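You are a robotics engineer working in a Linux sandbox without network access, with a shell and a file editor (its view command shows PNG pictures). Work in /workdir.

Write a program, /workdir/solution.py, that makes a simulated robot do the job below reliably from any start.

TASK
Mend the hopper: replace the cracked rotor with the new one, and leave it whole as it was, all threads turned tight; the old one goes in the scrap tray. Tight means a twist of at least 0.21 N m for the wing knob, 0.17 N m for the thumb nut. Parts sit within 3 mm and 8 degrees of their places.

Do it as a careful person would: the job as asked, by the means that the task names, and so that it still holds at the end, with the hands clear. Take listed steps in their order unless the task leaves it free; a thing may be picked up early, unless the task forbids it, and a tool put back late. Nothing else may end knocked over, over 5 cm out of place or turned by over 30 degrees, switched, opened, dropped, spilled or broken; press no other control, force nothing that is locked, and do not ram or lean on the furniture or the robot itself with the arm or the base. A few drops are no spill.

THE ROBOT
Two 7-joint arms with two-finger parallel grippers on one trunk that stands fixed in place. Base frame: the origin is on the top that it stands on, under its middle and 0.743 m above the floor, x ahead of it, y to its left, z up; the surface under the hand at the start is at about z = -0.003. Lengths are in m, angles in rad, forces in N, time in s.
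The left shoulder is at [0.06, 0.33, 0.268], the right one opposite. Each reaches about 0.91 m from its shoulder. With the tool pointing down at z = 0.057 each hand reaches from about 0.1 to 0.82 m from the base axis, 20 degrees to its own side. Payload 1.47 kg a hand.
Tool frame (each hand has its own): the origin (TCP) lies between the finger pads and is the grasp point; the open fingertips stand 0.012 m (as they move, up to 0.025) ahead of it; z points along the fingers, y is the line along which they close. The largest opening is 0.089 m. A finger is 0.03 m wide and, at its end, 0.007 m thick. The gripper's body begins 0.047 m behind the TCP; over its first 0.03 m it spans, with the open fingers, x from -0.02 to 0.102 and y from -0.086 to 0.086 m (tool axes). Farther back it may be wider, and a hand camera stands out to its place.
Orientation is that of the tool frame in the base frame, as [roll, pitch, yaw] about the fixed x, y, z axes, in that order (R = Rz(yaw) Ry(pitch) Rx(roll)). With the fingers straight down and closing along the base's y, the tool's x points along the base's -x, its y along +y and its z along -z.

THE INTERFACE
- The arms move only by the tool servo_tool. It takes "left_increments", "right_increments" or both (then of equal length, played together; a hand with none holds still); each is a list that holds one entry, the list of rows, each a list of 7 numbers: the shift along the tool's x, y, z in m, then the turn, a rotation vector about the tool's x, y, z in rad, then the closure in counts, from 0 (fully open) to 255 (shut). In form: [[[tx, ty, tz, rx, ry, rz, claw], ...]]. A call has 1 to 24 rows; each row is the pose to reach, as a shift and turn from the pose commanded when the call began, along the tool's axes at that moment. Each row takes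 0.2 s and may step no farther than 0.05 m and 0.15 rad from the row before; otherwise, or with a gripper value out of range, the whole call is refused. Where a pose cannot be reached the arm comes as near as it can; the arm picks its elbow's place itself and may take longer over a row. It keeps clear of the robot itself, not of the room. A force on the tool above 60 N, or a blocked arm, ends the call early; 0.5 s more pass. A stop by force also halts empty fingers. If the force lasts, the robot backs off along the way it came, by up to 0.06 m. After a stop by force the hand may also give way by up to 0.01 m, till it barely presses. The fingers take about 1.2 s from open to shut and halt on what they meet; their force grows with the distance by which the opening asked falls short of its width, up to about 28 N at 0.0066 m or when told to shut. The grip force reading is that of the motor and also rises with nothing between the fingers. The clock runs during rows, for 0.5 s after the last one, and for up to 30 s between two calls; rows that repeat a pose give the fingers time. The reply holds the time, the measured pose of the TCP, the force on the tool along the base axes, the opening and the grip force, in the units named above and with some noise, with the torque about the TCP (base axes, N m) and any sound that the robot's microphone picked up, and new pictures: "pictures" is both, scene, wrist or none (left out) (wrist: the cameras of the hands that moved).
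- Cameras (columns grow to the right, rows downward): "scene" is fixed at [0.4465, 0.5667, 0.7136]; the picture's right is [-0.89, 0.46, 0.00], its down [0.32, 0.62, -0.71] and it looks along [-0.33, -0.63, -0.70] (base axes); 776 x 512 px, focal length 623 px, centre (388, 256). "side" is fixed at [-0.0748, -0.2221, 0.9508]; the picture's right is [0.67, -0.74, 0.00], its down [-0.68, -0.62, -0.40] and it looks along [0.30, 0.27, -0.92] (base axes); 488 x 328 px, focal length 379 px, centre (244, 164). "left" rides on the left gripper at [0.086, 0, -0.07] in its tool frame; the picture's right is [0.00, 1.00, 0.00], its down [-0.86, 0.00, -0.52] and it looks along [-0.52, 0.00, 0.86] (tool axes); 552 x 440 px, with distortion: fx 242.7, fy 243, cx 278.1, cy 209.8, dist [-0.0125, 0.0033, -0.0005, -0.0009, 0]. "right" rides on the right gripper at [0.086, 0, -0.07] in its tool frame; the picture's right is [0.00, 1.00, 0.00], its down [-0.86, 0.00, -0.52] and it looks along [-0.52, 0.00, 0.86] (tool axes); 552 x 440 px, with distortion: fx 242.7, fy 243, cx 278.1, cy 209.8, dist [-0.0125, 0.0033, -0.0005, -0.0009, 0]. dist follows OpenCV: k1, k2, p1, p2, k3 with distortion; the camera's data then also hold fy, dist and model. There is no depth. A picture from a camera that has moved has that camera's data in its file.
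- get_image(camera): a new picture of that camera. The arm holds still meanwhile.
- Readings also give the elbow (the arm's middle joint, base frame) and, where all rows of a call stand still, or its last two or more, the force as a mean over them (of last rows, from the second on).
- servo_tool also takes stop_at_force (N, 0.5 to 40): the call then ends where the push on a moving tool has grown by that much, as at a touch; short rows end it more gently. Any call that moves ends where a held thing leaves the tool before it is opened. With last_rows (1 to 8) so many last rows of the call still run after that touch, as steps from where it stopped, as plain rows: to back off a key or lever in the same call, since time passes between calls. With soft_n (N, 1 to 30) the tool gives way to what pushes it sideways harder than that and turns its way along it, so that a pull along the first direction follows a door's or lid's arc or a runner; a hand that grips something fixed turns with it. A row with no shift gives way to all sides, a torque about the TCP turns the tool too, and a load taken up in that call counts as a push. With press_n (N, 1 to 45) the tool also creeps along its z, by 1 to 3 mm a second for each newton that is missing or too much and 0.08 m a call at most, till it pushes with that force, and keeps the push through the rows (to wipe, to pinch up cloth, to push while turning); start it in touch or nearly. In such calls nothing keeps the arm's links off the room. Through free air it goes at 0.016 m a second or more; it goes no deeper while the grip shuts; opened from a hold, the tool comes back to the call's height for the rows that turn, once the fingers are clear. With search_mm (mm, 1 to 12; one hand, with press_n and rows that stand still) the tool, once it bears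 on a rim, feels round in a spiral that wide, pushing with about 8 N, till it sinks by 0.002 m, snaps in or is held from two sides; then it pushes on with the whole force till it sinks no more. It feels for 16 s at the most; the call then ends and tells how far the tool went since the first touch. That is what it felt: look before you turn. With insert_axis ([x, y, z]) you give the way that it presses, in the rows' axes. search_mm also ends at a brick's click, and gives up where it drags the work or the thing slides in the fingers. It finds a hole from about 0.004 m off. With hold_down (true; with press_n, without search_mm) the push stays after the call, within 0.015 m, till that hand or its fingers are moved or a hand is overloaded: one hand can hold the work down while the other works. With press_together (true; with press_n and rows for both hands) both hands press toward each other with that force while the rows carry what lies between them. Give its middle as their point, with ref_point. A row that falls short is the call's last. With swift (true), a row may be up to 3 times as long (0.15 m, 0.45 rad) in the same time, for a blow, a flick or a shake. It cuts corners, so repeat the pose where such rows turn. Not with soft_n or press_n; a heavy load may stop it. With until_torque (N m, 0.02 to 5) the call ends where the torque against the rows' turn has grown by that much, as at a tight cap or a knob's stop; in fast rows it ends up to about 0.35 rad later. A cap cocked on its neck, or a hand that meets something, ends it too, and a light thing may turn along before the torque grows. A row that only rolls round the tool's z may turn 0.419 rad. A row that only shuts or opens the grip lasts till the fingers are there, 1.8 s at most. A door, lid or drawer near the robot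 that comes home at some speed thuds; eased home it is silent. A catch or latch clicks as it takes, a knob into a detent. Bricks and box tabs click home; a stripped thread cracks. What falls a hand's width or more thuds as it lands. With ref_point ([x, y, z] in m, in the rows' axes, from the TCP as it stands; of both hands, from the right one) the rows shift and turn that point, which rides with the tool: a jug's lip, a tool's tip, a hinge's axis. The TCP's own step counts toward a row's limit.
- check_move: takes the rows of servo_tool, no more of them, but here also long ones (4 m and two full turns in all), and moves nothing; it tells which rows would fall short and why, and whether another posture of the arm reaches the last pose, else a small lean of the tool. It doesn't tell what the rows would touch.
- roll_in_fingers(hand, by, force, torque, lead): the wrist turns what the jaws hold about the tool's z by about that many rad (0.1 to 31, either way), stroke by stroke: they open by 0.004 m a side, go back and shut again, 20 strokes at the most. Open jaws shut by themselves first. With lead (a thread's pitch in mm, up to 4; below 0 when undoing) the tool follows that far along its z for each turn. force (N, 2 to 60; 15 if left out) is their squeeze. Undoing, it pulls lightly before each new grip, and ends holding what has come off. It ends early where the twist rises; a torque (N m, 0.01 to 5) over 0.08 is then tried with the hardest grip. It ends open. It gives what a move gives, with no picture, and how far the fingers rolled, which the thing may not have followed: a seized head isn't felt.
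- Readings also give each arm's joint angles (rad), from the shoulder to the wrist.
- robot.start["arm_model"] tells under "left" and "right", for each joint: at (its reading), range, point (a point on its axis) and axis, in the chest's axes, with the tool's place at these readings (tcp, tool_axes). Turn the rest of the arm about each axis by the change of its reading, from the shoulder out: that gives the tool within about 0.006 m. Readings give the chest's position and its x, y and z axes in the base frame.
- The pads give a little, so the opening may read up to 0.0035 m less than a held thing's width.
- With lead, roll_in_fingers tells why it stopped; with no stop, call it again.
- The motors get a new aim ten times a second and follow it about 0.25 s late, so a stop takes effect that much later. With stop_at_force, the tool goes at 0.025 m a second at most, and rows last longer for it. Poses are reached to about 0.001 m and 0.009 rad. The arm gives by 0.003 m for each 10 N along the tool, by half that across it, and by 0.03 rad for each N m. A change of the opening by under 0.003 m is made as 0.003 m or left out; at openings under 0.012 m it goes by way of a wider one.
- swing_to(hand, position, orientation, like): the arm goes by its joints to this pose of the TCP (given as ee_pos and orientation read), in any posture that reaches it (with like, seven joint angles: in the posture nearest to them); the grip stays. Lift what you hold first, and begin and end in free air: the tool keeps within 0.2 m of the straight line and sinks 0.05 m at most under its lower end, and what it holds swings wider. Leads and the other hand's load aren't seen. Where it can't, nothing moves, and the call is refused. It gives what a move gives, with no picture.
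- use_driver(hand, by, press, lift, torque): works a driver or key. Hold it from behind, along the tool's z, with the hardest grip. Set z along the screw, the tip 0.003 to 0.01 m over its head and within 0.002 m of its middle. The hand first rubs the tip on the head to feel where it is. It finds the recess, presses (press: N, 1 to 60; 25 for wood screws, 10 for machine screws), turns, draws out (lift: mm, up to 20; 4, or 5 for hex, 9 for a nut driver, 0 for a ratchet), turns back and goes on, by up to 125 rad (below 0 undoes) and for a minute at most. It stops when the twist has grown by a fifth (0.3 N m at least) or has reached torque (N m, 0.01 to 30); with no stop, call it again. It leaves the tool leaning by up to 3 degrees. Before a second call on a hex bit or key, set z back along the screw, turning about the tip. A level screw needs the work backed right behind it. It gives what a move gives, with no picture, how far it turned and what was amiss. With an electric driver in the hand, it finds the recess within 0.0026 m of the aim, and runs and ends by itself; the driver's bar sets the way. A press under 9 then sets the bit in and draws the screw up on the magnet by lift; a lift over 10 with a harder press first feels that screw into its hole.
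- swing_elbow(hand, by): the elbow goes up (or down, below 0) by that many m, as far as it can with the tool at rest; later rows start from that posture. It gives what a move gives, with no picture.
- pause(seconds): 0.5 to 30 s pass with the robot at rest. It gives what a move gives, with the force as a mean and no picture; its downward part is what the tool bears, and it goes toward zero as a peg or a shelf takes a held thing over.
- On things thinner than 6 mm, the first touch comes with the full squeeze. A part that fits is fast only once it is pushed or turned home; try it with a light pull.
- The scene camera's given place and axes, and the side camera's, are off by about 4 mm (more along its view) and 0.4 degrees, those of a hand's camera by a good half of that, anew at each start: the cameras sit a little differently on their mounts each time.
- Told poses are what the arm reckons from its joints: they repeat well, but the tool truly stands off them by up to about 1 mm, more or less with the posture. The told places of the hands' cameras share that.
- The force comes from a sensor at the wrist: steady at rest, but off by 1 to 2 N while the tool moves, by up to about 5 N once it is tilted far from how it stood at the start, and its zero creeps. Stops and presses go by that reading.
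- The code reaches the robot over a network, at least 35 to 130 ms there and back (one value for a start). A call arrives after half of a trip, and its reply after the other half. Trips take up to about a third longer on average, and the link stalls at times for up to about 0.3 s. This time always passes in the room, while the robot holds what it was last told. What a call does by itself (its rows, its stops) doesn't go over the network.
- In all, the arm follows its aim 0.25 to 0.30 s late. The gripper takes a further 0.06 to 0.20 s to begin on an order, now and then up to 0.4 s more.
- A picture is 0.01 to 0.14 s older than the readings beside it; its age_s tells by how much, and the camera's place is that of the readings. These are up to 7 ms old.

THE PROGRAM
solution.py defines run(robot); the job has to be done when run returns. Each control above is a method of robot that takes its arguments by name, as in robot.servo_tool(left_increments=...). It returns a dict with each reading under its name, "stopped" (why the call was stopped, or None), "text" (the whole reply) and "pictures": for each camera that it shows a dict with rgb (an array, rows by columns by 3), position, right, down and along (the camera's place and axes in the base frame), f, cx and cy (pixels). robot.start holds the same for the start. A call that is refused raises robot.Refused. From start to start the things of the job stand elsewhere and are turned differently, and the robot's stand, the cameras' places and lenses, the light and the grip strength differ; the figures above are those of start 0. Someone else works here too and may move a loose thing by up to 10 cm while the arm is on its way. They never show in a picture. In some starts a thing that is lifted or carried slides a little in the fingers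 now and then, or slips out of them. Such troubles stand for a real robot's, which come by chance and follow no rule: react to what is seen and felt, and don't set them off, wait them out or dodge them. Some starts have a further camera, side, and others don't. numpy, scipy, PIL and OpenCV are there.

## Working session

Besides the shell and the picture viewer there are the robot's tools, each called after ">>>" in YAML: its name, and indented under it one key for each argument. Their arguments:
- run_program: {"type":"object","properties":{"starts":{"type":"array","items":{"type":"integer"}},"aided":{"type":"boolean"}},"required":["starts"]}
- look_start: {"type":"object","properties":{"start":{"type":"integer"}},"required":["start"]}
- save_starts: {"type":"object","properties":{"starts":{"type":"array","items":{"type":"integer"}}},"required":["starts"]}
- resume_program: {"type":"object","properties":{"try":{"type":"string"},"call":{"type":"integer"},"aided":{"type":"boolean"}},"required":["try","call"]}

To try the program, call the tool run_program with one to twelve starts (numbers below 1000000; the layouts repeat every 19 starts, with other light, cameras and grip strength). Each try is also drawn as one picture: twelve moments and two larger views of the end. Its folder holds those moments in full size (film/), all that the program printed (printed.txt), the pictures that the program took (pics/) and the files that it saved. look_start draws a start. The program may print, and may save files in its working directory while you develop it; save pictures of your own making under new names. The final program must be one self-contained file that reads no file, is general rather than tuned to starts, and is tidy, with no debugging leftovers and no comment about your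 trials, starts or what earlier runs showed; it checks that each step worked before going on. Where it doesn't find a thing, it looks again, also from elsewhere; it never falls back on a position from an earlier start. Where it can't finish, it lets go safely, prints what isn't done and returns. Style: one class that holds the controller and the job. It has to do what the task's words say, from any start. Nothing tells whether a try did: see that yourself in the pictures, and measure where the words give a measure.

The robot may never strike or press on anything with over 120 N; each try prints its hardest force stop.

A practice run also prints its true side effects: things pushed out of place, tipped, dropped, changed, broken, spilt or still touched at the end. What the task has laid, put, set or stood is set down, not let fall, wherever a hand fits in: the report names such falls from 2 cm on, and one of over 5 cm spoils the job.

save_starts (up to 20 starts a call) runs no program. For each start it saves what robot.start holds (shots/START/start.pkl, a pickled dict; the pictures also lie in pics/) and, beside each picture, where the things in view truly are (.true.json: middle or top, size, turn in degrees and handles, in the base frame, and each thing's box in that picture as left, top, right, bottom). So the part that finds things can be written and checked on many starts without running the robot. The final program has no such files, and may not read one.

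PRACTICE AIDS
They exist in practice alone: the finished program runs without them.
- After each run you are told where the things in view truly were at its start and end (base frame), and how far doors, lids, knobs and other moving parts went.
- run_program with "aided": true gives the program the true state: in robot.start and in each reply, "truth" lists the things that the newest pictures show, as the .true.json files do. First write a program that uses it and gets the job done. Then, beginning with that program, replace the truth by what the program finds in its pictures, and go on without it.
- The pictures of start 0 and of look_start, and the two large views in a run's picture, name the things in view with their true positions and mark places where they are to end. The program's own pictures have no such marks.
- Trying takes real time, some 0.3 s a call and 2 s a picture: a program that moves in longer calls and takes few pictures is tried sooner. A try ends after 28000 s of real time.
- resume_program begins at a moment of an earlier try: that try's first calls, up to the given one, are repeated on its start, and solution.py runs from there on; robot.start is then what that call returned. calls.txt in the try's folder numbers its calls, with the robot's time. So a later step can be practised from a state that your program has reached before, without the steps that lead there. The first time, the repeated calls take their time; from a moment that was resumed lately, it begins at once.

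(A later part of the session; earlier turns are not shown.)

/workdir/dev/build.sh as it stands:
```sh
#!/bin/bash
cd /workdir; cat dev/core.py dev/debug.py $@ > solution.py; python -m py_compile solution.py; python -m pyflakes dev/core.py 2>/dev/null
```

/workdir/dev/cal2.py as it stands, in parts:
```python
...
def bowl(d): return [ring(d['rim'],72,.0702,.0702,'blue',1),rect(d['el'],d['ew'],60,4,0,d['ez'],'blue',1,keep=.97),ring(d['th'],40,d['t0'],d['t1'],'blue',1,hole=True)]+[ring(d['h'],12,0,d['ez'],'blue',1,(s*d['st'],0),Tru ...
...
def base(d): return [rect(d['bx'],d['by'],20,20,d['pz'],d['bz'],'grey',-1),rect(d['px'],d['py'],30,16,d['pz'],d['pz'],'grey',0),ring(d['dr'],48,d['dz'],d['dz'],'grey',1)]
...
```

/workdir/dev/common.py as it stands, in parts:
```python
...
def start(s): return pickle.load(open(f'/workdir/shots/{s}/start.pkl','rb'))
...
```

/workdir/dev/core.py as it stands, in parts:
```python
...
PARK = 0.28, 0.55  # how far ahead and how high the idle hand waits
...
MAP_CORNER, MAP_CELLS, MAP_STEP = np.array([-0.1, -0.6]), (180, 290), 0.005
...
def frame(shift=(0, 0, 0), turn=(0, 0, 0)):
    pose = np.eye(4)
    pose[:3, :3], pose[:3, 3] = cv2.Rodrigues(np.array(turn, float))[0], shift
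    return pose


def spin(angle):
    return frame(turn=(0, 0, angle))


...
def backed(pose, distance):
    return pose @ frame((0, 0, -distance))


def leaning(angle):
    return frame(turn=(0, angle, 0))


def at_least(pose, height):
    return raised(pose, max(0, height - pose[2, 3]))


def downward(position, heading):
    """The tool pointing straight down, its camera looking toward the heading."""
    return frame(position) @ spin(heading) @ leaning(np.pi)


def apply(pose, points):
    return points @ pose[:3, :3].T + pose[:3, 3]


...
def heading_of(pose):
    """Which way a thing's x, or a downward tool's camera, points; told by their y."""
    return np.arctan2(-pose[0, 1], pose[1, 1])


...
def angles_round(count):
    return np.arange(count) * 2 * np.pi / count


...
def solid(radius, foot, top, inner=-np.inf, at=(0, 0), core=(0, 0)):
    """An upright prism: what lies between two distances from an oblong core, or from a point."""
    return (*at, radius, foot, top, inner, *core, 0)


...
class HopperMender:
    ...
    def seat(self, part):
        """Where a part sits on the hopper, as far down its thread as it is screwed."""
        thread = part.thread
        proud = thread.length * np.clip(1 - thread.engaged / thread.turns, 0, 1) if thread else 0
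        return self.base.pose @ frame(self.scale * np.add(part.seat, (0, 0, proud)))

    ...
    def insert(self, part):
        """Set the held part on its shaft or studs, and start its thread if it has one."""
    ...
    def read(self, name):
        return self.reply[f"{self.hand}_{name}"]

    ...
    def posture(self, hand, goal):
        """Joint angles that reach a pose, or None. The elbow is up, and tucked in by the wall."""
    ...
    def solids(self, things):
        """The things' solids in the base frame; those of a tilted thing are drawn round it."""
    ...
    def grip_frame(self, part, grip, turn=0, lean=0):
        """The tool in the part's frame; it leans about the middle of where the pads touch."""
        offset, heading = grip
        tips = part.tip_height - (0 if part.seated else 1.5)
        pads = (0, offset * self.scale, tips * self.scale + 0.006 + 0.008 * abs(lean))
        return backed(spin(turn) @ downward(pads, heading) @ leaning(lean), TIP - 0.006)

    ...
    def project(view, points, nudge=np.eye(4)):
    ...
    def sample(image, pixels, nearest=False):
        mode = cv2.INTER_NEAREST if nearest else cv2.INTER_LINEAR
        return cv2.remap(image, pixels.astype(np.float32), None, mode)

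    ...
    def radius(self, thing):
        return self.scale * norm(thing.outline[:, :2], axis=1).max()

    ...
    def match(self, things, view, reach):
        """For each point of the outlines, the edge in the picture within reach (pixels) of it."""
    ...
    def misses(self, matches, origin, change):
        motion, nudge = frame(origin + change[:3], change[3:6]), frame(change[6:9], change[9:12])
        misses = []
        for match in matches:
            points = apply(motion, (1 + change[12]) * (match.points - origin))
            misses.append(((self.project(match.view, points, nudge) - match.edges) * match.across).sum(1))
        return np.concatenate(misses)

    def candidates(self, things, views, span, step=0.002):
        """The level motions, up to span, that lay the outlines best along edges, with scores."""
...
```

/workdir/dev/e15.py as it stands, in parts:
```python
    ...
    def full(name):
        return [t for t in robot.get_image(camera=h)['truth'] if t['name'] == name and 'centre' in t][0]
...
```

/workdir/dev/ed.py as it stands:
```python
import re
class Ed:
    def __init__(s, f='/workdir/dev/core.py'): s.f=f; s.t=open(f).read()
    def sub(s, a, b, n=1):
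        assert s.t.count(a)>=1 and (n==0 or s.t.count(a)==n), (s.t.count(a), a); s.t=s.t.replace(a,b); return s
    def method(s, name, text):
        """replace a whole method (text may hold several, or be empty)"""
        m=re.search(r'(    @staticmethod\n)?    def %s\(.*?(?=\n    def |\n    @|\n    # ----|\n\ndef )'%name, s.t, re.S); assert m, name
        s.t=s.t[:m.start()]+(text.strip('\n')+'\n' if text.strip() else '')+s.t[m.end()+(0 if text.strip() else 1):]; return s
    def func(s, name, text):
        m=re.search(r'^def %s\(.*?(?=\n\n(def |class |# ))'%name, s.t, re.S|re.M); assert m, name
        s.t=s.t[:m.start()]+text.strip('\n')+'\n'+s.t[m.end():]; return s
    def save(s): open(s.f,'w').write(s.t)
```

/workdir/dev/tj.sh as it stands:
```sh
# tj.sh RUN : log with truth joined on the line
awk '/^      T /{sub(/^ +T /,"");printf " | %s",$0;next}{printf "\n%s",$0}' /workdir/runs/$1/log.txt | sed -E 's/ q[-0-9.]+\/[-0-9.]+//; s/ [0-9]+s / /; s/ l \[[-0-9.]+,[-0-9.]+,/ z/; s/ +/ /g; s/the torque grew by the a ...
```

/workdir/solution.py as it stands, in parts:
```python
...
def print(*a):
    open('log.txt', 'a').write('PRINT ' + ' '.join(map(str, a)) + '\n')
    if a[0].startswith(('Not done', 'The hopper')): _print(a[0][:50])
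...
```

```bash
cd /workdir && cat > dev/tw.sh <<'EOF'
# tw.sh RUN : wrench steps in short
bash /workdir/dev/tj.sh $1 | grep "wrench\|twists\|==\|TROUBLE\| lower " | sed -E 's/^ #[0-9]+ wrench z([0-9.]+)\] y([-0-9]+) F\[[-0-9.]+,[-0-9.]+,([-0-9.]+)\] Tz([-0-9.]+) g[^|]*(\| \[[^]]*\] (y[-0-9]+) z[0-9]+ (rel[0-9]+))?.*/\1 \2 F\3 \6 \7;/' | tr '\n' ' ' | sed 's/==/\n==/g; s/twists/\n  twists/g'; echo
EOF
bash dev/tw.sh 034_start116
```

```text
== fit wing knob (call 361) !! TROUBLE the wing knob is not between the fingers  lower 0.3 91.9 167 F3.3 y-48 rel33; 91.9 166 F6.0 y-48 rel33; 91.9 164 F5.9 y-48 rel31; 91.8 163 F5.8 y-48 rel30; 91.8 162 F6.0 y-48 rel28; 91.9 161 F4.9 y-48 rel27; 91.8 159 F6.4 y-48 rel26; 91.8 157 F5.2 y-48 rel25; 91.8 156 F6.1 y-48 rel23; 91.8 155 F5.7 y-48 rel22; 91.8 153 F8.0 y-48 rel21; 91.8 152 F5.6 y-48 rel20; 91.8 150 F5.8 y-48 rel19; 91.8 149 F5.7 y-48 rel17;  
  twists 20 22 24 24 21 26 26 28 31 29 29 32 30 
== fit bowl (call 457)  lower 0.0 
== fit thumb nut (call 484)  lower 2.5  lower 0.4 72.7 156 F3.0 y-48 rel3; 72.7 153 F5.7 y-48 rel0; 72.7 149 F6.2 y-48 rel356; 72.7 146 F6.6 y-49 rel354; 72.7 142 F6.1 y-49 rel351; 72.7 139 F6.0 y-49 rel348; 72.7 136 F5.3 y-49 rel347; 72.7 132 F4.4 y-49 rel344;  
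  twists 15 18 15 22 26 28 35 
== fit thumb nut (call 590)  lower 0.7  #678 wrench r [155.4,181.2,72.3] y164 F[-0.7,-1.0,1.4] Tz0.05 g23.2/28.2 | [218, 111] y-48 z51 rel31  #679 wrench r [155.4,181.6,72.3] y161 F[-0.3,-2.5,6.0] Tz0.11 g23.2/27.4 | [218, 112] y-48 z51 rel27  #680 wrench r [155.7,182.1,72.4] y157 F[-1.2,0.4,3.0] Tz0.15 g23.2/27.9 | [218, 112] y-49 z51 rel25  #681 wrench r [155.8,182.2,72.4] y154 F[-2.4,-2.6,7.3] Tz0.21 g23.2/28.1 | [218, 112] y-49 z51 rel22  #682 wrench r [155.9,182.2,72.4] y151 F[0.1,2.8,3.3] Tz0.22 g23.2/27.5 | [218, 112] y-49 z51 rel19  #683 wrench r [155.8,182.1,72.4] y147 F[-0.3,0.2,5.6] Tz0.25 g23.2/27.8 | [218, 112] y-49 z51 rel15  #684 wrench r [155.8,182.0,72.4] y144 F[-1.2,-1.7,9.6] Tz0.36 g23.2/27.5 | [218, 112] y-49 z51 rel12  
  twists 9 13 19 20 23 34 
== undo 72.4 108 F3.2 y-49 rel344; 72.4 111 F6.9 y-49 rel347; 72.4 115 F5.8 y-49 rel351; 72.2 118 F6.2 y-49 rel354; 72.2 122 F6.1 y-49 rel358; 72.2 125 F6.1 y-49 rel1; 72.2 129 F6.9 y-49 rel5; 72.2 132 F6.0 y-49 rel8; 72.2 135 F7.2 y-49 rel11; 72.2 139 F6.8 y-49 rel15; 72.2 143 F6.4 y-49 rel19; 72.2 146 F6.6 y-49 rel22; 72.2 149 F6.5 y-49 rel25; 72.2 153 F6.7 y-49 rel29; 72.2 156 F6.5 y-49 rel32;  
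  twists 25 9 19 2 3 9 3 5 4 -0 1 2 2 2 
== undo  #739 wrench r [154.8,181.3,72.2] y116 F[-1.1,-0.7,2.9] Tz-0.05 g23.2/28.0 | [217, 111] y-49 z73 rel17  #740 wrench r [154.8,181.3,72.2] y119 F[-1.1,-2.0,5.0] Tz-0.22 g23.2/27.8 | [217, 111] y-49 z73 rel17  #741 wrench r [154.9,181.3,72.2] y123 F[-1.5,-2.5,5.4] Tz-0.14 g23.2/28.2 | [217, 111] y-49 z73 rel17  #742 wrench r [154.9,181.3,72.2] y127 F[-0.8,-1.9,5.2] Tz-0.15 g23.2/27.8 | [217, 111] y-49 z73 rel17  #743 wrench r [155.0,181.4,72.2] y130 F[-1.3,-2.9,6.9] Tz-0.02 g23.2/27.9 | [217, 111] y-49 z73 rel17  #744 wrench r [155.0,181.4,72.2] y133 F[-1.8,-2.2,5.2] Tz0.03 g23.2/28.0 | [217, 111] y-49 z73 rel17  #745 wrench r [155.1,181.4,72.2] y137 F[-1.3,-3.4,7.1] Tz-0.05 g23.2/28.1 | [217, 111] y-49 z73 rel17  #746 wrench r [155.1,181.5,72.2] y141 F[-1.0,-3.9,7.5] Tz-0.02 g23.2/28.1 | [217, 111] y-49 z73 rel17  #747 wrench r [155.2,181.5,72.2] y144 F[-0.7,-1.9,4.6] Tz-0.02 g23.2/28.5 | [217, 111] y-49 z73 rel17  #748 wrench r [155.2,181.5,72.2] y147 F[-1.2,-2.8,6.7] Tz-0.01 g23.2/27.8 | [217, 111] y-49 z73 rel17  #749 wrench r [155.2,181.6,72.2] y150 F[-1.3,-3.1,6.8] Tz0.0 g23.2/28.1 | [217, 111] y-49 z73 rel17  #750 wrench r [155.3,181.6,72.3] y154 F[-1.1,-3.0,7.1] Tz-0.01 g23.2/27.6 | [217, 111] y-49 z73 rel17  #751 wrench r [155.3,181.7,72.3] y158 F[-1.2,-1.7,5.2] Tz-0.01 g23.2/27.7 | [217, 111] y-49 z73 rel17  #752 wrench r [155.3,181.7,72.3] y161 F[-1.2,-2.8,7.1] Tz0.0 g23.2/27.8 | [217, 111] y-49 z73 rel17  #753 wrench r [155.3,181.8,72.3] y164 F[0.4,-0.7,5.5] Tz0.01 g23.2/27.6 | [217, 111] y-49 z73 rel17  
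  twists 23 15 16 3 -2 6 3 3 2 1 2 2 1 -0 
```

```bash
cd /workdir && grep -n "==" runs/032_start117/log.txt | sed -n 8,9p; awk '/== fit the wing/{f=1} /== fit the bowl/{f=0} f' runs/032_start117/log.txt | tail -16 | cut -c1-135
```

```text
326:== fit the wing knob (call 363)
409:== fit the bowl (call 448)
  #433 935s regrip l [298.2,190.3,106.2] y-107 F[-0.5,0.0,0.0] Tz-0.01 g22.0/17.9 q0.2/1.7  
  #434 939s strokes l [298.4,190.3,105.8] y73 F[1.4,-1.0,-0.7] Tz-0.03 g22.0/27.4 q-0.4/-1.1  
  #435 944s regrip l [298.4,189.9,108.3] y-107 F[-1.3,0.7,2.4] Tz-0.02 g22.0/18.5 q0.2/1.7  
  #436 946s strokes l [298.4,190.0,108.2] y-155 F[0.6,-0.4,-0.5] Tz-0.15 g22.0/27.7 q0.0/1.0 SR 5: the torque grew by the amount asked 
  #437 947s set_gap l [298.5,190.0,108.2] y-154 F[-0.4,0.1,-0.4] Tz-0.13 g22.0/27.5 q0.0/1.0  
  #438 948s wrench l [298.5,190.0,108.2] y-155 F[-0.4,0.1,-0.4] Tz0.12 g22.0/26.8 q0.0/1.0  
  #439 949s wrench l [298.5,190.0,108.2] y-157 F[-0.6,0.1,-0.4] Tz0.12 g22.0/27.1 q0.0/0.9  
  #440 950s wrench l [298.5,190.0,108.2] y-158 F[-0.4,-0.3,0.0] Tz0.13 g22.0/27.8 q0.0/0.9  
  #441 950s wrench l [298.5,190.0,108.2] y-159 F[-0.9,-0.6,-0.3] Tz0.12 g22.0/26.9 q0.0/0.9  
  #442 951s wrench l [298.5,190.0,108.2] y-161 F[-0.8,-0.6,-0.4] Tz0.12 g22.0/27.7 q0.0/0.9  
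  #443 952s wrench l [298.5,190.0,108.2] y-162 F[-0.6,-0.5,-0.5] Tz0.21 g22.0/27.7 q0.0/0.8  
  #444 953s wrench l [298.6,190.1,108.2] y-163 F[-0.4,-0.3,-0.3] Tz0.38 g22.0/28.1 q0.0/0.8  
 twists 14 14 15 14 14 23 40
  #445 954s set_gap l [298.6,190.0,108.1] y-164 F[-0.1,-0.1,-0.5] Tz-0.02 g39.6/0.1 q0.0/0.8  
  #446 955s release l [298.0,190.4,188.3] y-164 F[-0.4,-0.3,-0.7] Tz-0.02 g39.6/0.0 q0.0/0.8  
 v36 locate wing knob err [0.5,-0.3,-0.0] 2.1d tilt 0/0 moved 0.8 q[0.9, 0.41, 0.4, 0.41, 0.43, 0.42, 0.45, 0.51, 0.48, 0.88, 0.47, 0.9
```

```bash
cd /workdir && cat > dev/e20.py <<'EOF'
def run(robot):
    def rel():
        T = robot.get_image(camera='scene')['truth'] + robot.get_image(camera='left')['truth']; Y = {t['name']: t['yaw'] for t in T if 'yaw' in t}
        return f"{(Y['wing knob'] - Y['hopper base']) % 360:.0f}/{Y['hopper base']:.0f}" if 'wing knob' in Y else '?'
    for way, n in ((1, 30), (-1, 24)):
        out = []
        for i in range(n):
            r = robot.servo_tool(left_increments=[[[0, 0, 0, 0, 0, way * 0.025, 255]]]); a = r['left_torque'][2]
            b = [robot.servo_tool(left_increments=[[[0, 0, 0, 0, 0, 0, 255]] * 3])['left_torque'][2] for _ in range(1)]
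            c = robot.pause(seconds=0.5)
            out.append(f"{a*100:.0f},{b[0]*100:.0f},{c['left_torque'][2]*100:.0f}@{rel()}")
        print(' '.join(out))
    print([l for l in c['text'].split('\n') if 'left_t' in l or 'mean' in l])
EOF
cp dev/e20.py solution.py
```

```text
(no output)
```

>>> resume_program:
  try: "032_start117"
  call: 437
  aided: true

```text
start 117: the program ran to its end; ended at 1117 s after 270 calls; force stops 0; side effects: hopper stirrer is still touched; picture: runs/035_start117/film.png
truly, at the start (base frame, m): hopper base middle [0.3, 0.184, 0.043], turned -69.0 degrees; rotor middle [0.249, 0.423, 0.011], turned 151.0 degrees; hopper bowl middle [0.3, 0.184, 0.09], turned -69.0 degrees; wing knob middle [0.3, 0.184, 0.088], turned -69.0 degrees; thumb nut middle [0.263, 0.28, 0.064], turned -69.0 degrees; thumb nut middle [0.337, 0.088, 0.064], turned -69.0 degrees; cracked rotor middle [0.3, 0.184, 0.064], turned -69.0 degrees; scrap tray top [0.309, -0.187, 0.003], turned -91.0 degrees; leaflet middle [0.596, 0.004, 0.129], turned -94.0 degrees; scrap tray middle [0.309, -0.187, 0.011], turned -91.0 degrees
truly, at the end (base frame, m): hopper base middle [0.296, 0.191, 0.043], turned -71.0 degrees; rotor middle [0.296, 0.19, 0.064], turned 50.0 degrees; hopper bowl middle [0.48, 0.46, 0.037], turned -26.0 degrees; wing knob middle [0.296, 0.191, 0.088], turned 34.0 degrees; thumb nut middle [0.381, 0.32, 0.006], turned -56.0 degrees; thumb nut middle [0.361, 0.019, 0.006], turned 5.0 degrees; cracked rotor middle [0.309, -0.189, 0.015], turned -92.0 degrees; scrap tray top [0.309, -0.187, 0.003], turned -91.0 degrees; leaflet middle [0.596, 0.004, 0.129], turned -94.0 degrees; scrap tray middle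 [0.309, -0.187, 0.011], turned -91.0 degrees
12,11,11@78/-70 12,11,11@77/-70 11,9,9@75/-70 12,11,10@74/-70 12,12,11@72/-70 27,22,22@71/-70 39,29,27@71/-70 41,33,31@71/-70 40,34,33@71/-70 40,34,34@71/-70 28,33,28@71/-70 39,34,33@71/-70 36,30,29@71/-70 37,24,16@71/-70 38,16,11@71/-71 37,36,32@71/-71 35,30,29@71/-71 33,27,28@71/-71 32,28,27@71/-71 26,24,24@71/-71 28,20,24@71/-71 27,17,7@71/-71 27,26,17@71/-71 24,21,21@71/-71 22,19,19@71/-71 19,23,18@71/-71 21,16,15@71/-71 20,15,14@71/-71 21,15,12@71/-71 19,14,13@71/-71
-16,-16,-16@72/-71 -16,-15,-15@73/-71 -17,-16,-16@75/-71 -16,-15,-15@76/-71 -15,-13,-13@78/-71 -15,-13,-12@79/-71 -15,-14,-14@81/-71 -13,-12,-13@82/-71 -12,-10,-10@83/-71 -11,-10,-10@85/-71 -11,-11,-10@86/-71 -9,-8,-8@88/-71 -9,-8,-8@89/-71 -8,-7,-7@91/-71 -8,-8,-8@92/-71 -6,-4,-4@94/-71 -7,-6,-6@95/-71 -6,-6,-6@96/-71 -5,-4,-4@98/-71 -4,-3,-3@99/-71 -3,-3,-3@101/-71 -3,-2,-2@102/-71 -3,0,0@104/-71 -3,-2,-3@105/-71
['left_mean force: [-0.09, 0.29, -0.34]', 'left_torque: [0.0, -0.01, -0.03]', 'right_mean force: [0.11, 0.51, -0.25]']
```

```bash
cd /workdir && cat > dev/e20.py <<'EOF'
def run(robot):
    def rel():
        T = robot.get_image(camera='scene')['truth'] + robot.get_image(camera='left')['truth']; Y = {t['name']: t['yaw'] for t in T if 'yaw' in t}
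        return f"{(Y['wing knob'] - Y['hopper base']) % 360:.0f}/{Y['hopper base']:.0f}" if 'wing knob' in Y else '?'
    z0 = robot.start['left_ee_pos'][2]; r = robot.start
    for way, n in ((1, 44), (-1, 40)):
        out = []
        for i in range(n):
            adv = min(0.0002 * (6 - r['left_ft_force'][2]), r['left_ee_pos'][2] - z0 + 0.0028)
            r = robot.servo_tool(left_increments=[[[0, 0, adv, 0, 0, way * 0.025, 255]]]); a = r['left_torque'][2]
            out.append(f"{a*100:.0f}" + (f"(F{r['left_ft_force'][2]:.0f} z{(r['left_ee_pos'][2]-z0)*1000:.1f} {rel()})" if i % 4 == 3 else '') + ('HEARD' + r['text'].split('heard')[1][:30] if 'heard' in r['text'] else ''))
        print(' '.join(out))
EOF
cp dev/e20.py solution.py
```

```text
(no output)
```

>>> resume_program:
  try: "032_start117"
  call: 437
  aided: true

```text
start 117: the program ran to its end; ended at 1015 s after 126 calls; force stops 0; side effects: hopper stirrer is still touched; picture: runs/036_start117/film.png
truly, at the start (base frame, m): hopper base middle [0.3, 0.184, 0.043], turned -69.0 degrees; rotor middle [0.249, 0.423, 0.011], turned 151.0 degrees; hopper bowl middle [0.3, 0.184, 0.09], turned -69.0 degrees; wing knob middle [0.3, 0.184, 0.088], turned -69.0 degrees; thumb nut middle [0.263, 0.28, 0.064], turned -69.0 degrees; thumb nut middle [0.337, 0.088, 0.064], turned -69.0 degrees; cracked rotor middle [0.3, 0.184, 0.064], turned -69.0 degrees; scrap tray top [0.309, -0.187, 0.003], turned -91.0 degrees; leaflet middle [0.596, 0.004, 0.129], turned -94.0 degrees; scrap tray middle [0.309, -0.187, 0.011], turned -91.0 degrees
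truly, at the end (base frame, m): hopper base middle [0.298, 0.19, 0.043], turned -82.0 degrees; rotor middle [0.298, 0.19, 0.064], turned 40.0 degrees; hopper bowl middle [0.48, 0.46, 0.037], turned -26.0 degrees; wing knob middle [0.298, 0.19, 0.088], turned 43.0 degrees; thumb nut middle [0.381, 0.32, 0.006], turned -56.0 degrees; thumb nut middle [0.361, 0.019, 0.006], turned 5.0 degrees; cracked rotor middle [0.309, -0.189, 0.015], turned -92.0 degrees; scrap tray top [0.309, -0.187, 0.003], turned -91.0 degrees; leaflet middle [0.596, 0.004, 0.129], turned -94.0 degrees; scrap tray middle [0.309, -0.187, 0.011], turned -91.0 degrees
12 13 13 13(F5 z0.0 74/-70) 12 20 35 37(F7 z0.0 71/-70) 39 37 38 37(F7 z-0.2 71/-70) 36 34 33 33(F6 z-0.3 71/-70) 32 30 29 26(F8 z-0.5 71/-70) 26 23 24 20(F6 z-0.8 71/-70) 22 1 21 17(F6 z-0.9 71/-70) 19 16 19 17(F6 z-1.2 71/-70) 16 33 50 58(F6 z-1.4 71/-71) 47 49 50 44(F6 z-1.2 71/-77) 60 59 57 55(F6 z-1.2 71/-82)
13 -16 -16 -17(F7 z-1.2 74/-82) -15 -14 -15 -15(F7 z-1.2 79/-82) -14 -13 -13 -11(F7 z-1.2 85/-82) -11 -11 -9 -9(F7 z-1.2 91/-82) -8 -7 -6 -5(F4 z-1.2 96/-82) -4 -3 -4 -4(F7 z-1.2 102/-82) -4 -4 -2 -4(F7 z-1.2 108/-82) -3 -4 -3 -3(F7 z-1.3 113/-82) -4 -4 0 -3(F7 z-1.3 119/-82) -2 -4 -3 -3(F4 z-1.3 125/-82)
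```

```bash
cd /workdir && awk 'length>100{print FILENAME":"FNR": "$0}' dev/core.py | sed 's/dev.core.py://' | cut -c1-140; grep -n "for self\.\|for thing\.pose\|for part\.pose" dev/core.py
```

```text
363:             tools = [self.seat(part) @ self.grip_frame(part, grip, turn) for turn in part.seat_turns]
668:         """Turn the part on, by several strokes unless it is about to seat; tell whether it binds."""
802:             angles, last = (self.posture(self.hand, at_least(pose, height)) for pose in (start, goal))
810:                 best = Record(clearance=clearance, start=start, end=at_least(goal, height), like=last)
891:                 solids, cos, sin = self.scale * thing.solids, abs(thing.pose[2, 2]), norm(thing.pose[2, :2])
927:         other_arm = [solid(0.13, PARK[1] - 0.03, 2, at=(PARK[0], y)), solid(0.07, 0.3, 2, at=(x, y)),
932:         gaps = np.max([out - solids[:, 2], solids[:, 5] - out, over, solids[:, 3] - balls[:, 2:3]], 0)
948:         askew = way * ((heading_of(self.base.pose) - heading_of(tool) + np.pi / 2) % np.pi - np.pi / 2)
1048:         """Of the ways to turn a gripped part about the plumb line, the one that suits the arm best."""
1174:         middle, sides, angle = cv2.minAreaRect(cells[labels == 1 + areas.argmax()].astype(np.float32))
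1197:             labels = self.sample(cv2.dilate(stretches.astype(np.uint16), disc), pixels, nearest=True)
1199:         clutter = ndimage.binary_opening(~self.bare & (to_known > 0.025), iterations=2, border_value=1)
1242:             corners = self.project(view, apply(view.tool, np.array([*product(*block)]) * (1, side, 1)))
1308:         facing = (normals * (view.camera[:3, 3] - tops)).sum(axis=1, keepdims=True) * thing.pose[2, 2] > 0
1394:                 step = -np.linalg.solve(weighted @ slopes + np.eye(len(units)), weighted @ misses + total)
1409:             misses.append(((self.project(match.view, points, nudge) - match.edges) * match.across).sum(1))
1418:         cells = origin[:2] + step * (np.moveaxis(np.indices([2 * (rim + half) + 1] * 2), 0, -1) - rim - half)
1419:         layers, layer_of = np.unique(np.c_[tops[:, 2].round(3), colours], axis=0, return_inverse=True)
1613:             for heading, lean, distance in product(angles_round(12), (-0.2, 0.3), (0.07, 0.12, 0.18)):
1614:                 pose = backed(downward(place, heading) @ leaning(lean), distance + self.radius(part))
1666:         tilts = [frame(turn=tilt * spin(turn)[:3, 0]) for tilt in (0.25, 0.55) for turn in angles_round(8)]
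1149:        for self.scale in np.arange(0.0009, 0.00122, 0.00004):
1497:        for thing.pose in guesses:
```

```bash
cd /workdir && cat > /tmp/p2.py <<'EOF'
import sys; sys.path.insert(0,'/workdir/dev')
from ed import Ed
e=Ed()
e.sub('''            tools = [self.seat(part) @ self.grip_frame(part, grip, turn) for turn in part.seat_turns]
''','''            tools = [self.seat(part) @ self.grip_frame(part, grip, turn)
                     for turn in part.seat_turns]
''')
e.sub('"""Turn the part on, by several strokes unless it is about to seat; tell whether it binds."""','"""Turn the part by a few strokes, or by one near its seat; tell whether it binds."""')
e.sub('''            angles, last = (self.posture(self.hand, at_least(pose, height)) for pose in (start, goal))
            if angles is not None:
                start, first = at_least(start, height), angles
''','''            risen, end = at_least(start, height), at_least(goal, height)
            angles, last = self.posture(self.hand, risen), self.posture(self.hand, end)
            if angles is not None:
                start, first = risen, angles
''')
e.sub('end=at_least(goal, height), like=last)','end=end, like=last)')
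e.sub('''                solids, cos, sin = self.scale * thing.solids, abs(thing.pose[2, 2]), norm(thing.pose[2, :2])
''','''                solids = self.scale * thing.solids
                cos, sin = abs(thing.pose[2, 2]), norm(thing.pose[2, :2])
''')
e.sub('''        other_arm = [solid(0.13, PARK[1] - 0.03, 2, at=(PARK[0], y)), solid(0.07, 0.3, 2, at=(x, y)),
                     solid(0.05, 0.22, 2, at=(x + 0.04, y + 0.075))]
''','''        other_arm = [solid(0.13, PARK[1] - 0.03, 2, at=(PARK[0], y)),
                     solid(0.07, 0.3, 2, at=(x, y)), solid(0.05, 0.22, 2, at=(x + 0.04, y + 0.075))]
''')
e.sub('''        gaps = np.max([out - solids[:, 2], solids[:, 5] - out, over, solids[:, 3] - balls[:, 2:3]], 0)
''','''        under = solids[:, 3] - balls[:, 2:3]
        gaps = np.max([out - solids[:, 2], solids[:, 5] - out, over, under], axis=0)
''')
e.sub('''        askew = way * ((heading_of(self.base.pose) - heading_of(tool) + np.pi / 2) % np.pi - np.pi / 2)
''','''        askew = heading_of(self.base.pose) - heading_of(tool)
        askew = way * ((askew + np.pi / 2) % np.pi - np.pi / 2)
''')
e.sub('"""Of the ways to turn a gripped part about the plumb line, the one that suits the arm best."""','"""Of the ways to turn a gripped part about the plumb line, the best one for the arm."""')
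e.sub('''        middle, sides, angle = cv2.minAreaRect(cells[labels == 1 + areas.argmax()].astype(np.float32))
''','''        largest = cells[labels == 1 + areas.argmax()]
        middle, sides, angle = cv2.minAreaRect(largest.astype(np.float32))
''')
e.sub('''            pixels = self.project(view, np.dstack([cells, np.full(MAP_CELLS, self.table)]))
            labels = self.sample(cv2.dilate(stretches.astype(np.uint16), disc), pixels, nearest=True)
''','''            stretches = cv2.dilate(stretches.astype(np.uint16), disc)
            pixels = self.project(view, np.dstack([cells, np.full(MAP_CELLS, self.table)]))
            labels = self.sample(stretches, pixels, nearest=True)
''')
e.sub('''        clutter = ndimage.binary_opening(~self.bare & (to_known > 0.025), iterations=2, border_value=1)
''','''        unknown = ~self.bare & (to_known > 0.025)
        clutter = ndimage.binary_opening(unknown, iterations=2, border_value=1)
''')
e.sub('''            corners = self.project(view, apply(view.tool, np.array([*product(*block)]) * (1, side, 1)))
            cv2.fillConvexPoly(mask, cv2.convexHull(corners.round().astype(np.int32)), 0)
''','''            corners = np.array([*product(*block)]) * (1, side, 1)
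            pixels = self.project(view, apply(view.tool, corners))
            cv2.fillConvexPoly(mask, cv2.convexHull(pixels.round().astype(np.int32)), 0)
''')
e.sub('''        facing = (normals * (view.camera[:3, 3] - tops)).sum(axis=1, keepdims=True) * thing.pose[2, 2] > 0
''','''        toward = (normals * (view.camera[:3, 3] - tops)).sum(axis=1, keepdims=True)
        facing = toward * thing.pose[2, 2] > 0
''')
e.sub('''                step = -np.linalg.solve(weighted @ slopes + np.eye(len(units)), weighted @ misses + total)
''','''                stiffness = weighted @ slopes + np.eye(len(units))
                step = -np.linalg.solve(stiffness, weighted @ misses + total)
''')
e.sub('''            misses.append(((self.project(match.view, points, nudge) - match.edges) * match.across).sum(1))
''','''            offsets = self.project(match.view, points, nudge) - match.edges
            misses.append((offsets * match.across).sum(axis=1))
''')
e.sub('''        cells = origin[:2] + step * (np.moveaxis(np.indices([2 * (rim + half) + 1] * 2), 0, -1) - rim - half)
        layers, layer_of = np.unique(np.c_[tops[:, 2].round(3), colours], axis=0, return_inverse=True)
''','''        grid = np.moveaxis(np.indices([2 * (rim + half) + 1] * 2), 0, -1) - rim - half
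        cells, kinds = origin[:2] + step * grid, np.c_[tops[:, 2].round(3), colours]
        layers, layer_of = np.unique(kinds, axis=0, return_inverse=True)
''')
e.sub('''            for heading, lean, distance in product(angles_round(12), (-0.2, 0.3), (0.07, 0.12, 0.18)):
                pose = backed(downward(place, heading) @ leaning(lean), distance + self.radius(part))
''','''            for heading, lean, away in product(angles_round(12), (-0.2, 0.3), (0.07, 0.12, 0.18)):
                pose = backed(downward(place, heading) @ leaning(lean), away + self.radius(part))
''')
e.sub('options.append((distance + 0.3 * blind','options.append((away + 0.3 * blind')
e.sub('''        tilts = [frame(turn=tilt * spin(turn)[:3, 0]) for tilt in (0.25, 0.55) for turn in angles_round(8)]
''','''        tilts = [frame(turn=tilt * spin(turn)[:3, 0])
                 for tilt, turn in product((0.25, 0.55), angles_round(8))]
''')
e.sub('''        for self.scale in np.arange(0.0009, 0.00122, 0.00004):
            rim.pose = frame((0.3, 0.05, self.table + self.scale * self.bowl.seat[2]))
            found.append((*self.candidates([rim], views, 0.4, 0.003)[0], self.scale))
''','''        for scale in np.arange(0.0009, 0.00122, 0.00004):
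            self.scale, rim.pose = scale, frame((0.3, 0.05, self.table + scale * self.bowl.seat[2]))
            found.append((*self.candidates([rim], views, 0.4, 0.003)[0], scale))
''')
e.sub('''        for thing.pose in guesses:
''','''        for guess in guesses:
            thing.pose = guess
''')
e.save()
EOF
python /tmp/p2.py && awk 'length>100' dev/core.py; dev/build.sh; cat > dev/unused.py <<'EOF'
import ast,re
t=open('/workdir/dev/core.py').read(); m=ast.parse(t)
for n in ast.walk(m):
    if isinstance(n,ast.FunctionDef):
        if len(re.findall(r'\b%s\b'%n.name,t))<2: print('unused fn',n.name)
        st={x.id for x in ast.walk(n) if isinstance(x,ast.Name) and isinstance(x.ctx,ast.Store)}|{a.arg for a in n.args.args}
        ld={x.id for x in ast.walk(n) if isinstance(x,ast.Name) and isinstance(x.ctx,ast.Load)}
        if st-ld-{'_','self'}: print(n.name,'unused',st-ld-{'_','self'})
for n in m.body:
    if isinstance(n,ast.Assign):
        for x in ast.walk(n.targets[0]):
            if isinstance(x,ast.Name) and len(re.findall(r'\b%s\b'%x.id,t))<2: print('unused const',x.id)
names={n.name for n in ast.walk(m) if isinstance(n,ast.FunctionDef)}|set(re.findall(r'self\.(\w+)',' '.join(l.split('=')[0] for l in t.split('\n') if ' = ' in l)))|{'tall_room'}
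print('unknown attrs',set(re.findall(r'self\.(\w+)',t))-names)
EOF
python dev/unused.py
```

```text
unused fn __init__
candidates unused {'field'}
unknown attrs set()
```

>>> run_program:
  starts: [114,116,127,109,129,130,131,132,133,134,135,136]
  aided: true

```text
start 114: the program ran to its end; ended at 2119 s after 1158 calls; force stops 0; side effects: none; picture: runs/037_start114/film.png
truly, at the start (base frame, m): hopper base middle [0.211, 0.012, 0.038], turned -83.0 degrees; rotor middle [0.268, 0.227, 0.009], turned -66.0 degrees; hopper bowl middle [0.211, 0.012, 0.082], turned -83.0 degrees; wing knob middle [0.211, 0.012, 0.079], turned -83.0 degrees; thumb nut middle [0.2, 0.106, 0.057], turned -83.0 degrees; thumb nut middle [0.222, -0.083, 0.057], turned -83.0 degrees; cracked rotor middle [0.211, 0.012, 0.058], turned -83.0 degrees; scrap tray top [0.242, -0.232, 0.001], turned -91.0 degrees; leaflet middle [0.48, -0.043, 0.135], turned -94.0 degrees; scrap tray middle [0.242, -0.232, 0.009], turned -91.0 degrees; insulating tape middle [0.562, -0.42, 0.006], turned -91.0 degrees
truly, at the end (base frame, m): hopper base middle [0.21, 0.015, 0.038], turned -83.0 degrees; rotor middle [0.21, 0.016, 0.058], turned -144.0 degrees; hopper bowl middle [0.211, 0.015, 0.082], turned -84.0 degrees; wing knob middle [0.21, 0.015, 0.079], turned -123.0 degrees; thumb nut middle [0.199, 0.11, 0.057], turned -63.0 degrees; thumb nut middle [0.221, -0.079, 0.057], turned 24.0 degrees; cracked rotor middle [0.242, -0.234, 0.013], turned -87.0 degrees; scrap tray top [0.242, -0.232, 0.001], turned -91.0 degrees
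The hopper is mended.

start 116: the program ran to its end; ended at 1672 s after 794 calls; force stops 0; side effects: none; picture: runs/037_start116/film.png
truly, at the start (base frame, m): hopper base middle [0.221, 0.111, 0.031], turned -47.0 degrees; rotor middle [0.263, 0.337, 0.002], turned -115.0 degrees; hopper bowl middle [0.221, 0.111, 0.075], turned -47.0 degrees; wing knob middle [0.221, 0.111, 0.073], turned -47.0 degrees; thumb nut middle [0.157, 0.18, 0.051], turned -47.0 degrees; thumb nut middle [0.286, 0.042, 0.051], turned -47.0 degrees; cracked rotor middle [0.221, 0.111, 0.051], turned -47.0 degrees; scrap tray top [0.313, -0.144, -0.005], turned -84.0 degrees; leaflet middle [0.557, 0.119, 0.118], turned -95.0 degrees; oil can middle [0.571, 0.679, 0.088], turned -64.0 degrees; scrap tray middle [0.313, -0.144, 0.002], turned -84.0 degrees
truly, at the end (base frame, m): hopper base middle [0.218, 0.112, 0.031], turned -50.0 degrees; rotor middle [0.218, 0.112, 0.051], turned -169.0 degrees; hopper bowl middle [0.218, 0.112, 0.075], turned -49.0 degrees; wing knob middle [0.218, 0.112, 0.073], turned 148.0 degrees; thumb nut middle [0.157, 0.184, 0.051], turned -46.0 degrees; thumb nut middle [0.28, 0.04, 0.051], turned 40.0 degrees; cracked rotor middle [0.313, -0.143, 0.006], turned 6.0 degrees; scrap tray top [0.313, -0.144, -0.005], turned -84.0 degrees
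The hopper is mended.

start 127: the program ran to its end; ended at 1996 s after 914 calls; force stops 0; side effects: none; picture: runs/037_start127/film.png
truly, at the start (base frame, m): hopper base middle [0.176, 0.113, 0.032], turned -87.0 degrees; rotor middle [0.392, 0.295, 0.002], turned -165.0 degrees; hopper bowl middle [0.176, 0.113, 0.078], turned -87.0 degrees; wing knob middle [0.176, 0.113, 0.075], turned -87.0 degrees; thumb nut middle [0.171, 0.211, 0.053], turned -87.0 degrees; thumb nut middle [0.181, 0.015, 0.053], turned -87.0 degrees; cracked rotor middle [0.176, 0.113, 0.053], turned -87.0 degrees; scrap tray top [0.305, -0.143, -0.005], turned -87.0 degrees; leaflet middle [0.587, 0.109, 0.127], turned -88.0 degrees; oil can middle [0.604, 0.666, 0.086], turned -67.0 degrees; scrap tray middle [0.305, -0.143, 0.002], turned -87.0 degrees
truly, at the end (base frame, m): hopper base middle [0.178, 0.112, 0.032], turned -88.0 degrees; rotor middle [0.178, 0.112, 0.053], turned 152.0 degrees; hopper bowl middle [0.177, 0.113, 0.078], turned -88.0 degrees; wing knob middle [0.178, 0.112, 0.075], turned -14.0 degrees; thumb nut middle [0.174, 0.209, 0.053], turned -49.0 degrees; thumb nut middle [0.182, 0.014, 0.053], turned -79.0 degrees; cracked rotor middle [0.303, -0.145, 0.007], turned -86.0 degrees; scrap tray top [0.305, -0.143, -0.005], turned -87.0 degrees
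The hopper is mended.

start 109: the program ran to its end; ended at 1432 s after 705 calls; force stops 0; side effects: none; picture: runs/037_start109/film.png
truly, at the start (base frame, m): hopper base middle [0.267, 0.129, 0.034], turned -5.0 degrees; rotor middle [0.235, 0.482, 0.004], turned 173.0 degrees; hopper bowl middle [0.267, 0.129, 0.08], turned -5.0 degrees; wing knob middle [0.267, 0.129, 0.078], turned -5.0 degrees; thumb nut middle [0.169, 0.138, 0.054], turned -5.0 degrees; thumb nut middle [0.365, 0.12, 0.054], turned -5.0 degrees; cracked rotor middle [0.267, 0.129, 0.055], turned -5.0 degrees; scrap tray top [0.289, -0.11, -0.004], turned -84.0 degrees; scrap tray middle [0.289, -0.11, 0.003], turned -84.0 degrees; oil can middle [0.557, 0.71, 0.088], turned -64.0 degrees; fifty cent tube middle [0.189, 1.081, 0.054], turned -79.0 degrees
truly, at the end (base frame, m): hopper base middle [0.267, 0.129, 0.034], turned -7.0 degrees; rotor middle [0.267, 0.129, 0.055], turned 113.0 degrees; hopper bowl middle [0.266, 0.129, 0.08], turned -7.0 degrees; wing knob middle [0.267, 0.129, 0.078], turned 77.0 degrees; thumb nut middle [0.169, 0.142, 0.054], turned -10.0 degrees; thumb nut middle [0.365, 0.117, 0.054], turned 145.0 degrees; cracked rotor middle [0.288, -0.111, 0.008], turned -24.0 degrees; scrap tray top [0.289, -0.11, -0.004], turned -84.0 degrees
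The hopper is mended.

start 129: the program ran to its end; ended at 1527 s after 748 calls; force stops 0; side effects: none; picture: runs/037_start129/film.png
truly, at the start (base frame, m): hopper base middle [0.242, 0.071, 0.041], turned -169.0 degrees; rotor middle [0.192, 0.329, 0.012], turned -25.0 degrees; hopper bowl middle [0.242, 0.071, 0.086], turned -169.0 degrees; wing knob middle [0.242, 0.071, 0.084], turned -169.0 degrees; thumb nut middle [0.337, 0.089, 0.061], turned -169.0 degrees; thumb nut middle [0.147, 0.052, 0.061], turned -169.0 degrees; cracked rotor middle [0.242, 0.071, 0.062], turned -169.0 degrees; scrap tray top [0.204, -0.185, 0.004], turned -96.0 degrees; leaflet middle [0.514, 0.048, 0.126], turned -88.0 degrees; scrap tray middle [0.204, -0.185, 0.011], turned -96.0 degrees; insulating tape middle [0.508, -0.398, 0.009], turned -96.0 degrees
truly, at the end (base frame, m): hopper base middle [0.241, 0.071, 0.041], turned -169.0 degrees; rotor middle [0.241, 0.071, 0.062], turned 12.0 degrees; hopper bowl middle [0.242, 0.07, 0.086], turned -169.0 degrees; wing knob middle [0.241, 0.071, 0.084], turned 122.0 degrees; thumb nut middle [0.336, 0.089, 0.061], turned 47.0 degrees; thumb nut middle [0.147, 0.053, 0.061], turned -63.0 degrees; cracked rotor middle [0.204, -0.186, 0.016], turned 141.0 degrees; scrap tray top [0.204, -0.185, 0.004], turned -96.0 degrees
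The hopper is mended.

start 130: the program ran to its end; ended at 1577 s after 773 calls; force stops 0; side effects: none; picture: runs/037_start130/film.png
truly, at the start (base frame, m): hopper base middle [0.329, -0.041, 0.036], turned -28.0 degrees; rotor middle [0.169, 0.186, 0.007], turned -4.0 degrees; hopper bowl middle [0.329, -0.041, 0.08], turned -28.0 degrees; wing knob middle [0.329, -0.041, 0.078], turned -28.0 degrees; thumb nut middle [0.246, 0.004, 0.056], turned -28.0 degrees; thumb nut middle [0.413, -0.086, 0.056], turned -28.0 degrees; cracked rotor middle [0.329, -0.041, 0.056], turned -28.0 degrees; scrap tray top [0.289, -0.23, 0.0], turned -95.0 degrees; scrap tray middle [0.289, -0.23, 0.007], turned -95.0 degrees; leaflet middle [0.601, 0.109, 0.125], turned -100.0 degrees; insulating tape middle [0.598, -0.436, 0.005], turned -95.0 degrees
truly, at the end (base frame, m): hopper base middle [0.329, -0.039, 0.036], turned -28.0 degrees; rotor middle [0.329, -0.039, 0.056], turned -28.0 degrees; hopper bowl middle [0.329, -0.038, 0.08], turned -28.0 degrees; wing knob middle [0.329, -0.039, 0.078], turned -97.0 degrees; thumb nut middle [0.245, 0.006, 0.056], turned 52.0 degrees; thumb nut middle [0.413, -0.084, 0.056], turned -14.0 degrees; cracked rotor middle [0.289, -0.231, 0.011], turned -35.0 degrees; scrap tray top [0.289, -0.231, 0.0], turned -95.0 degrees
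The hopper is mended.

start 131: the program ran to its end; ended at 1440 s after 628 calls; force stops 0; side effects: none; picture: runs/037_start131/film.png
truly, at the start (base frame, m): hopper base middle [0.207, -0.095, 0.039], turned -90.0 degrees; rotor middle [0.194, 0.182, 0.007], turned 72.0 degrees; hopper bowl middle [0.207, -0.095, 0.088], turned -90.0 degrees; wing knob middle [0.207, -0.095, 0.086], turned -90.0 degrees; thumb nut middle [0.208, 0.011, 0.061], turned -90.0 degrees; thumb nut middle [0.206, -0.201, 0.061], turned -90.0 degrees; cracked rotor middle [0.207, -0.095, 0.062], turned -90.0 degrees; scrap tray top [0.41, -0.141, -0.002], turned -154.0 degrees; leaflet middle [0.594, -0.002, 0.12], turned -85.0 degrees; insulating tape middle [0.654, -0.469, 0.003], turned -85.0 degrees; scrap tray middle [0.41, -0.141, 0.005], turned -154.0 degrees
truly, at the end (base frame, m): hopper base middle [0.207, -0.095, 0.039], turned -90.0 degrees; rotor middle [0.207, -0.095, 0.062], turned 30.0 degrees; hopper bowl middle [0.208, -0.094, 0.088], turned -90.0 degrees; wing knob middle [0.207, -0.095, 0.086], turned 22.0 degrees; thumb nut middle [0.207, 0.011, 0.061], turned 16.0 degrees; thumb nut middle [0.206, -0.2, 0.061], turned -83.0 degrees; cracked rotor middle [0.41, -0.141, 0.011], turned -95.0 degrees; scrap tray top [0.41, -0.141, -0.002], turned -154.0 degrees
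The hopper is mended.

start 132: the program ran to its end; ended at 1110 s after 568 calls; force stops 0; side effects: none; picture: runs/037_start132/film.png
truly, at the start (base frame, m): hopper base middle [0.177, 0.091, 0.045], turned -99.0 degrees; rotor middle [0.191, 0.404, 0.013], turned -84.0 degrees; hopper bowl middle [0.177, 0.091, 0.094], turned -99.0 degrees; wing knob middle [0.177, 0.091, 0.092], turned -99.0 degrees; thumb nut middle [0.194, 0.195, 0.067], turned -99.0 degrees; thumb nut middle [0.16, -0.014, 0.067], turned -99.0 degrees; cracked rotor middle [0.177, 0.091, 0.068], turned -99.0 degrees; scrap tray top [0.246, -0.226, 0.004], turned -83.0 degrees; leaflet middle [0.415, 0.024, 0.137], turned -82.0 degrees; scrap tray middle [0.246, -0.226, 0.011], turned -83.0 degrees
truly, at the end (base frame, m): hopper base middle [0.176, 0.093, 0.045], turned 177.0 degrees; rotor middle [0.176, 0.093, 0.068], turned 118.0 degrees; hopper bowl middle [0.22, 0.559, 0.039], turned 30.0 degrees; wing knob middle [0.176, 0.093, 0.092], turned -66.0 degrees; thumb nut middle [0.241, 0.261, 0.008], turned -22.0 degrees; thumb nut middle [0.199, -0.101, 0.008], turned 30.0 degrees; cracked rotor middle [0.244, -0.226, 0.017], turned -144.0 degrees; scrap tray top [0.246, -0.226, 0.004], turned -83.0 degrees
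Not done: fit the wing knob; fit the bowl; fit the

start 133: the program ran to its end; ended at 1537 s after 700 calls; force stops 0; side effects: none; picture: runs/037_start133/film.png
truly, at the start (base frame, m): hopper base middle [0.211, 0.012, 0.038], turned -83.0 degrees; rotor middle [0.268, 0.227, 0.009], turned -66.0 degrees; hopper bowl middle [0.211, 0.012, 0.082], turned -83.0 degrees; wing knob middle [0.211, 0.012, 0.079], turned -83.0 degrees; thumb nut middle [0.2, 0.106, 0.057], turned -83.0 degrees; thumb nut middle [0.222, -0.083, 0.057], turned -83.0 degrees; cracked rotor middle [0.211, 0.012, 0.058], turned -83.0 degrees; scrap tray top [0.242, -0.232, 0.001], turned -91.0 degrees; leaflet middle [0.48, -0.043, 0.135], turned -94.0 degrees; scrap tray middle [0.242, -0.232, 0.009], turned -91.0 degrees; insulating tape middle [0.562, -0.42, 0.006], turned -91.0 degrees
truly, at the end (base frame, m): hopper base middle [0.21, 0.015, 0.038], turned -83.0 degrees; rotor middle [0.209, 0.015, 0.058], turned -143.0 degrees; hopper bowl middle [0.21, 0.014, 0.082], turned -83.0 degrees; wing knob middle [0.21, 0.015, 0.08], turned -102.0 degrees; thumb nut middle [0.199, 0.109, 0.057], turned -8.0 degrees; thumb nut middle [0.221, -0.08, 0.057], turned 30.0 degrees; cracked rotor middle [0.24, -0.233, 0.013], turned -121.0 degrees; scrap tray top [0.242, -0.233, 0.001], turned -91.0 degrees
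The hopper is mended.

start 134: the program ran to its end; ended at 1652 s after 754 calls; force stops 0; side effects: none; picture: runs/037_start134/film.png
truly, at the start (base frame, m): hopper base middle [0.275, 0.08, 0.037], turned -73.0 degrees; rotor middle [0.398, 0.37, 0.004], turned -47.0 degrees; hopper bowl middle [0.275, 0.08, 0.086], turned -73.0 degrees; wing knob middle [0.275, 0.08, 0.083], turned -73.0 degrees; thumb nut middle [0.244, 0.182, 0.059], turned -73.0 degrees; thumb nut middle [0.306, -0.022, 0.059], turned -73.0 degrees; cracked rotor middle [0.275, 0.08, 0.059], turned -73.0 degrees; scrap tray top [0.311, -0.233, -0.005], turned -92.0 degrees; leaflet middle [0.607, 0.023, 0.128], turned -95.0 degrees; scrap tray middle [0.311, -0.233, 0.003], turned -92.0 degrees
truly, at the end (base frame, m): hopper base middle [0.273, 0.083, 0.037], turned -74.0 degrees; rotor middle [0.273, 0.083, 0.059], turned -134.0 degrees; hopper bowl middle [0.274, 0.082, 0.086], turned -74.0 degrees; wing knob middle [0.273, 0.083, 0.083], turned 43.0 degrees; thumb nut middle [0.244, 0.186, 0.059], turned 133.0 degrees; thumb nut middle [0.302, -0.02, 0.059], turned -28.0 degrees; cracked rotor middle [0.312, -0.234, 0.008], turned -32.0 degrees; scrap tray top [0.311, -0.233, -0.005], turned -92.0 degrees
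The hopper is mended.

start 135: the program ran to its end; ended at 1536 s after 727 calls; force stops 0; side effects: none; picture: runs/037_start135/film.png
truly, at the start (base frame, m): hopper base middle [0.221, 0.111, 0.031], turned -47.0 degrees; rotor middle [0.263, 0.337, 0.002], turned -115.0 degrees; hopper bowl middle [0.221, 0.111, 0.075], turned -47.0 degrees; wing knob middle [0.221, 0.111, 0.073], turned -47.0 degrees; thumb nut middle [0.157, 0.18, 0.051], turned -47.0 degrees; thumb nut middle [0.286, 0.042, 0.051], turned -47.0 degrees; cracked rotor middle [0.221, 0.111, 0.051], turned -47.0 degrees; scrap tray top [0.313, -0.144, -0.005], turned -84.0 degrees; leaflet middle [0.557, 0.119, 0.118], turned -95.0 degrees; oil can middle [0.571, 0.679, 0.088], turned -64.0 degrees; scrap tray middle [0.313, -0.144, 0.002], turned -84.0 degrees; insulating tape middle [0.655, -0.288, 0.001], turned -84.0 degrees
truly, at the end (base frame, m): hopper base middle [0.221, 0.11, 0.031], turned -48.0 degrees; rotor middle [0.221, 0.11, 0.051], turned -168.0 degrees; hopper bowl middle [0.221, 0.11, 0.075], turned -47.0 degrees; wing knob middle [0.221, 0.11, 0.073], turned -31.0 degrees; thumb nut middle [0.157, 0.18, 0.051], turned 20.0 degrees; thumb nut middle [0.285, 0.04, 0.051], turned -21.0 degrees; cracked rotor middle [0.314, -0.145, 0.006], turned -178.0 degrees; scrap tray top [0.313, -0.144, -0.005], turned -84.0 degrees
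The hopper is mended.

start 136: the program ran to its end; ended at 1685 s after 767 calls; force stops 0; side effects: none; picture: runs/037_start136/film.png
truly, at the start (base frame, m): hopper base middle [0.3, 0.184, 0.043], turned -69.0 degrees; rotor middle [0.249, 0.423, 0.011], turned 151.0 degrees; hopper bowl middle [0.3, 0.184, 0.09], turned -69.0 degrees; wing knob middle [0.3, 0.184, 0.088], turned -69.0 degrees; thumb nut middle [0.263, 0.28, 0.064], turned -69.0 degrees; thumb nut middle [0.337, 0.088, 0.064], turned -69.0 degrees; cracked rotor middle [0.3, 0.184, 0.064], turned -69.0 degrees; scrap tray top [0.309, -0.187, 0.003], turned -91.0 degrees; leaflet middle [0.596, 0.004, 0.129], turned -94.0 degrees; oil can middle [0.671, 0.595, 0.097], turned -71.0 degrees; scrap tray middle [0.309, -0.187, 0.011], turned -91.0 degrees
truly, at the end (base frame, m): hopper base middle [0.298, 0.185, 0.043], turned -69.0 degrees; rotor middle [0.298, 0.185, 0.064], turned 50.0 degrees; hopper bowl middle [0.298, 0.185, 0.09], turned -69.0 degrees; wing knob middle [0.298, 0.185, 0.088], turned 6.0 degrees; thumb nut middle [0.262, 0.281, 0.064], turned -45.0 degrees; thumb nut middle [0.335, 0.089, 0.064], turned 54.0 degrees; cracked rotor middle [0.307, -0.189, 0.015], turned -90.0 degrees; scrap tray top [0.309, -0.187, 0.003], turned -91.0 degrees
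The hopper is mended.
```

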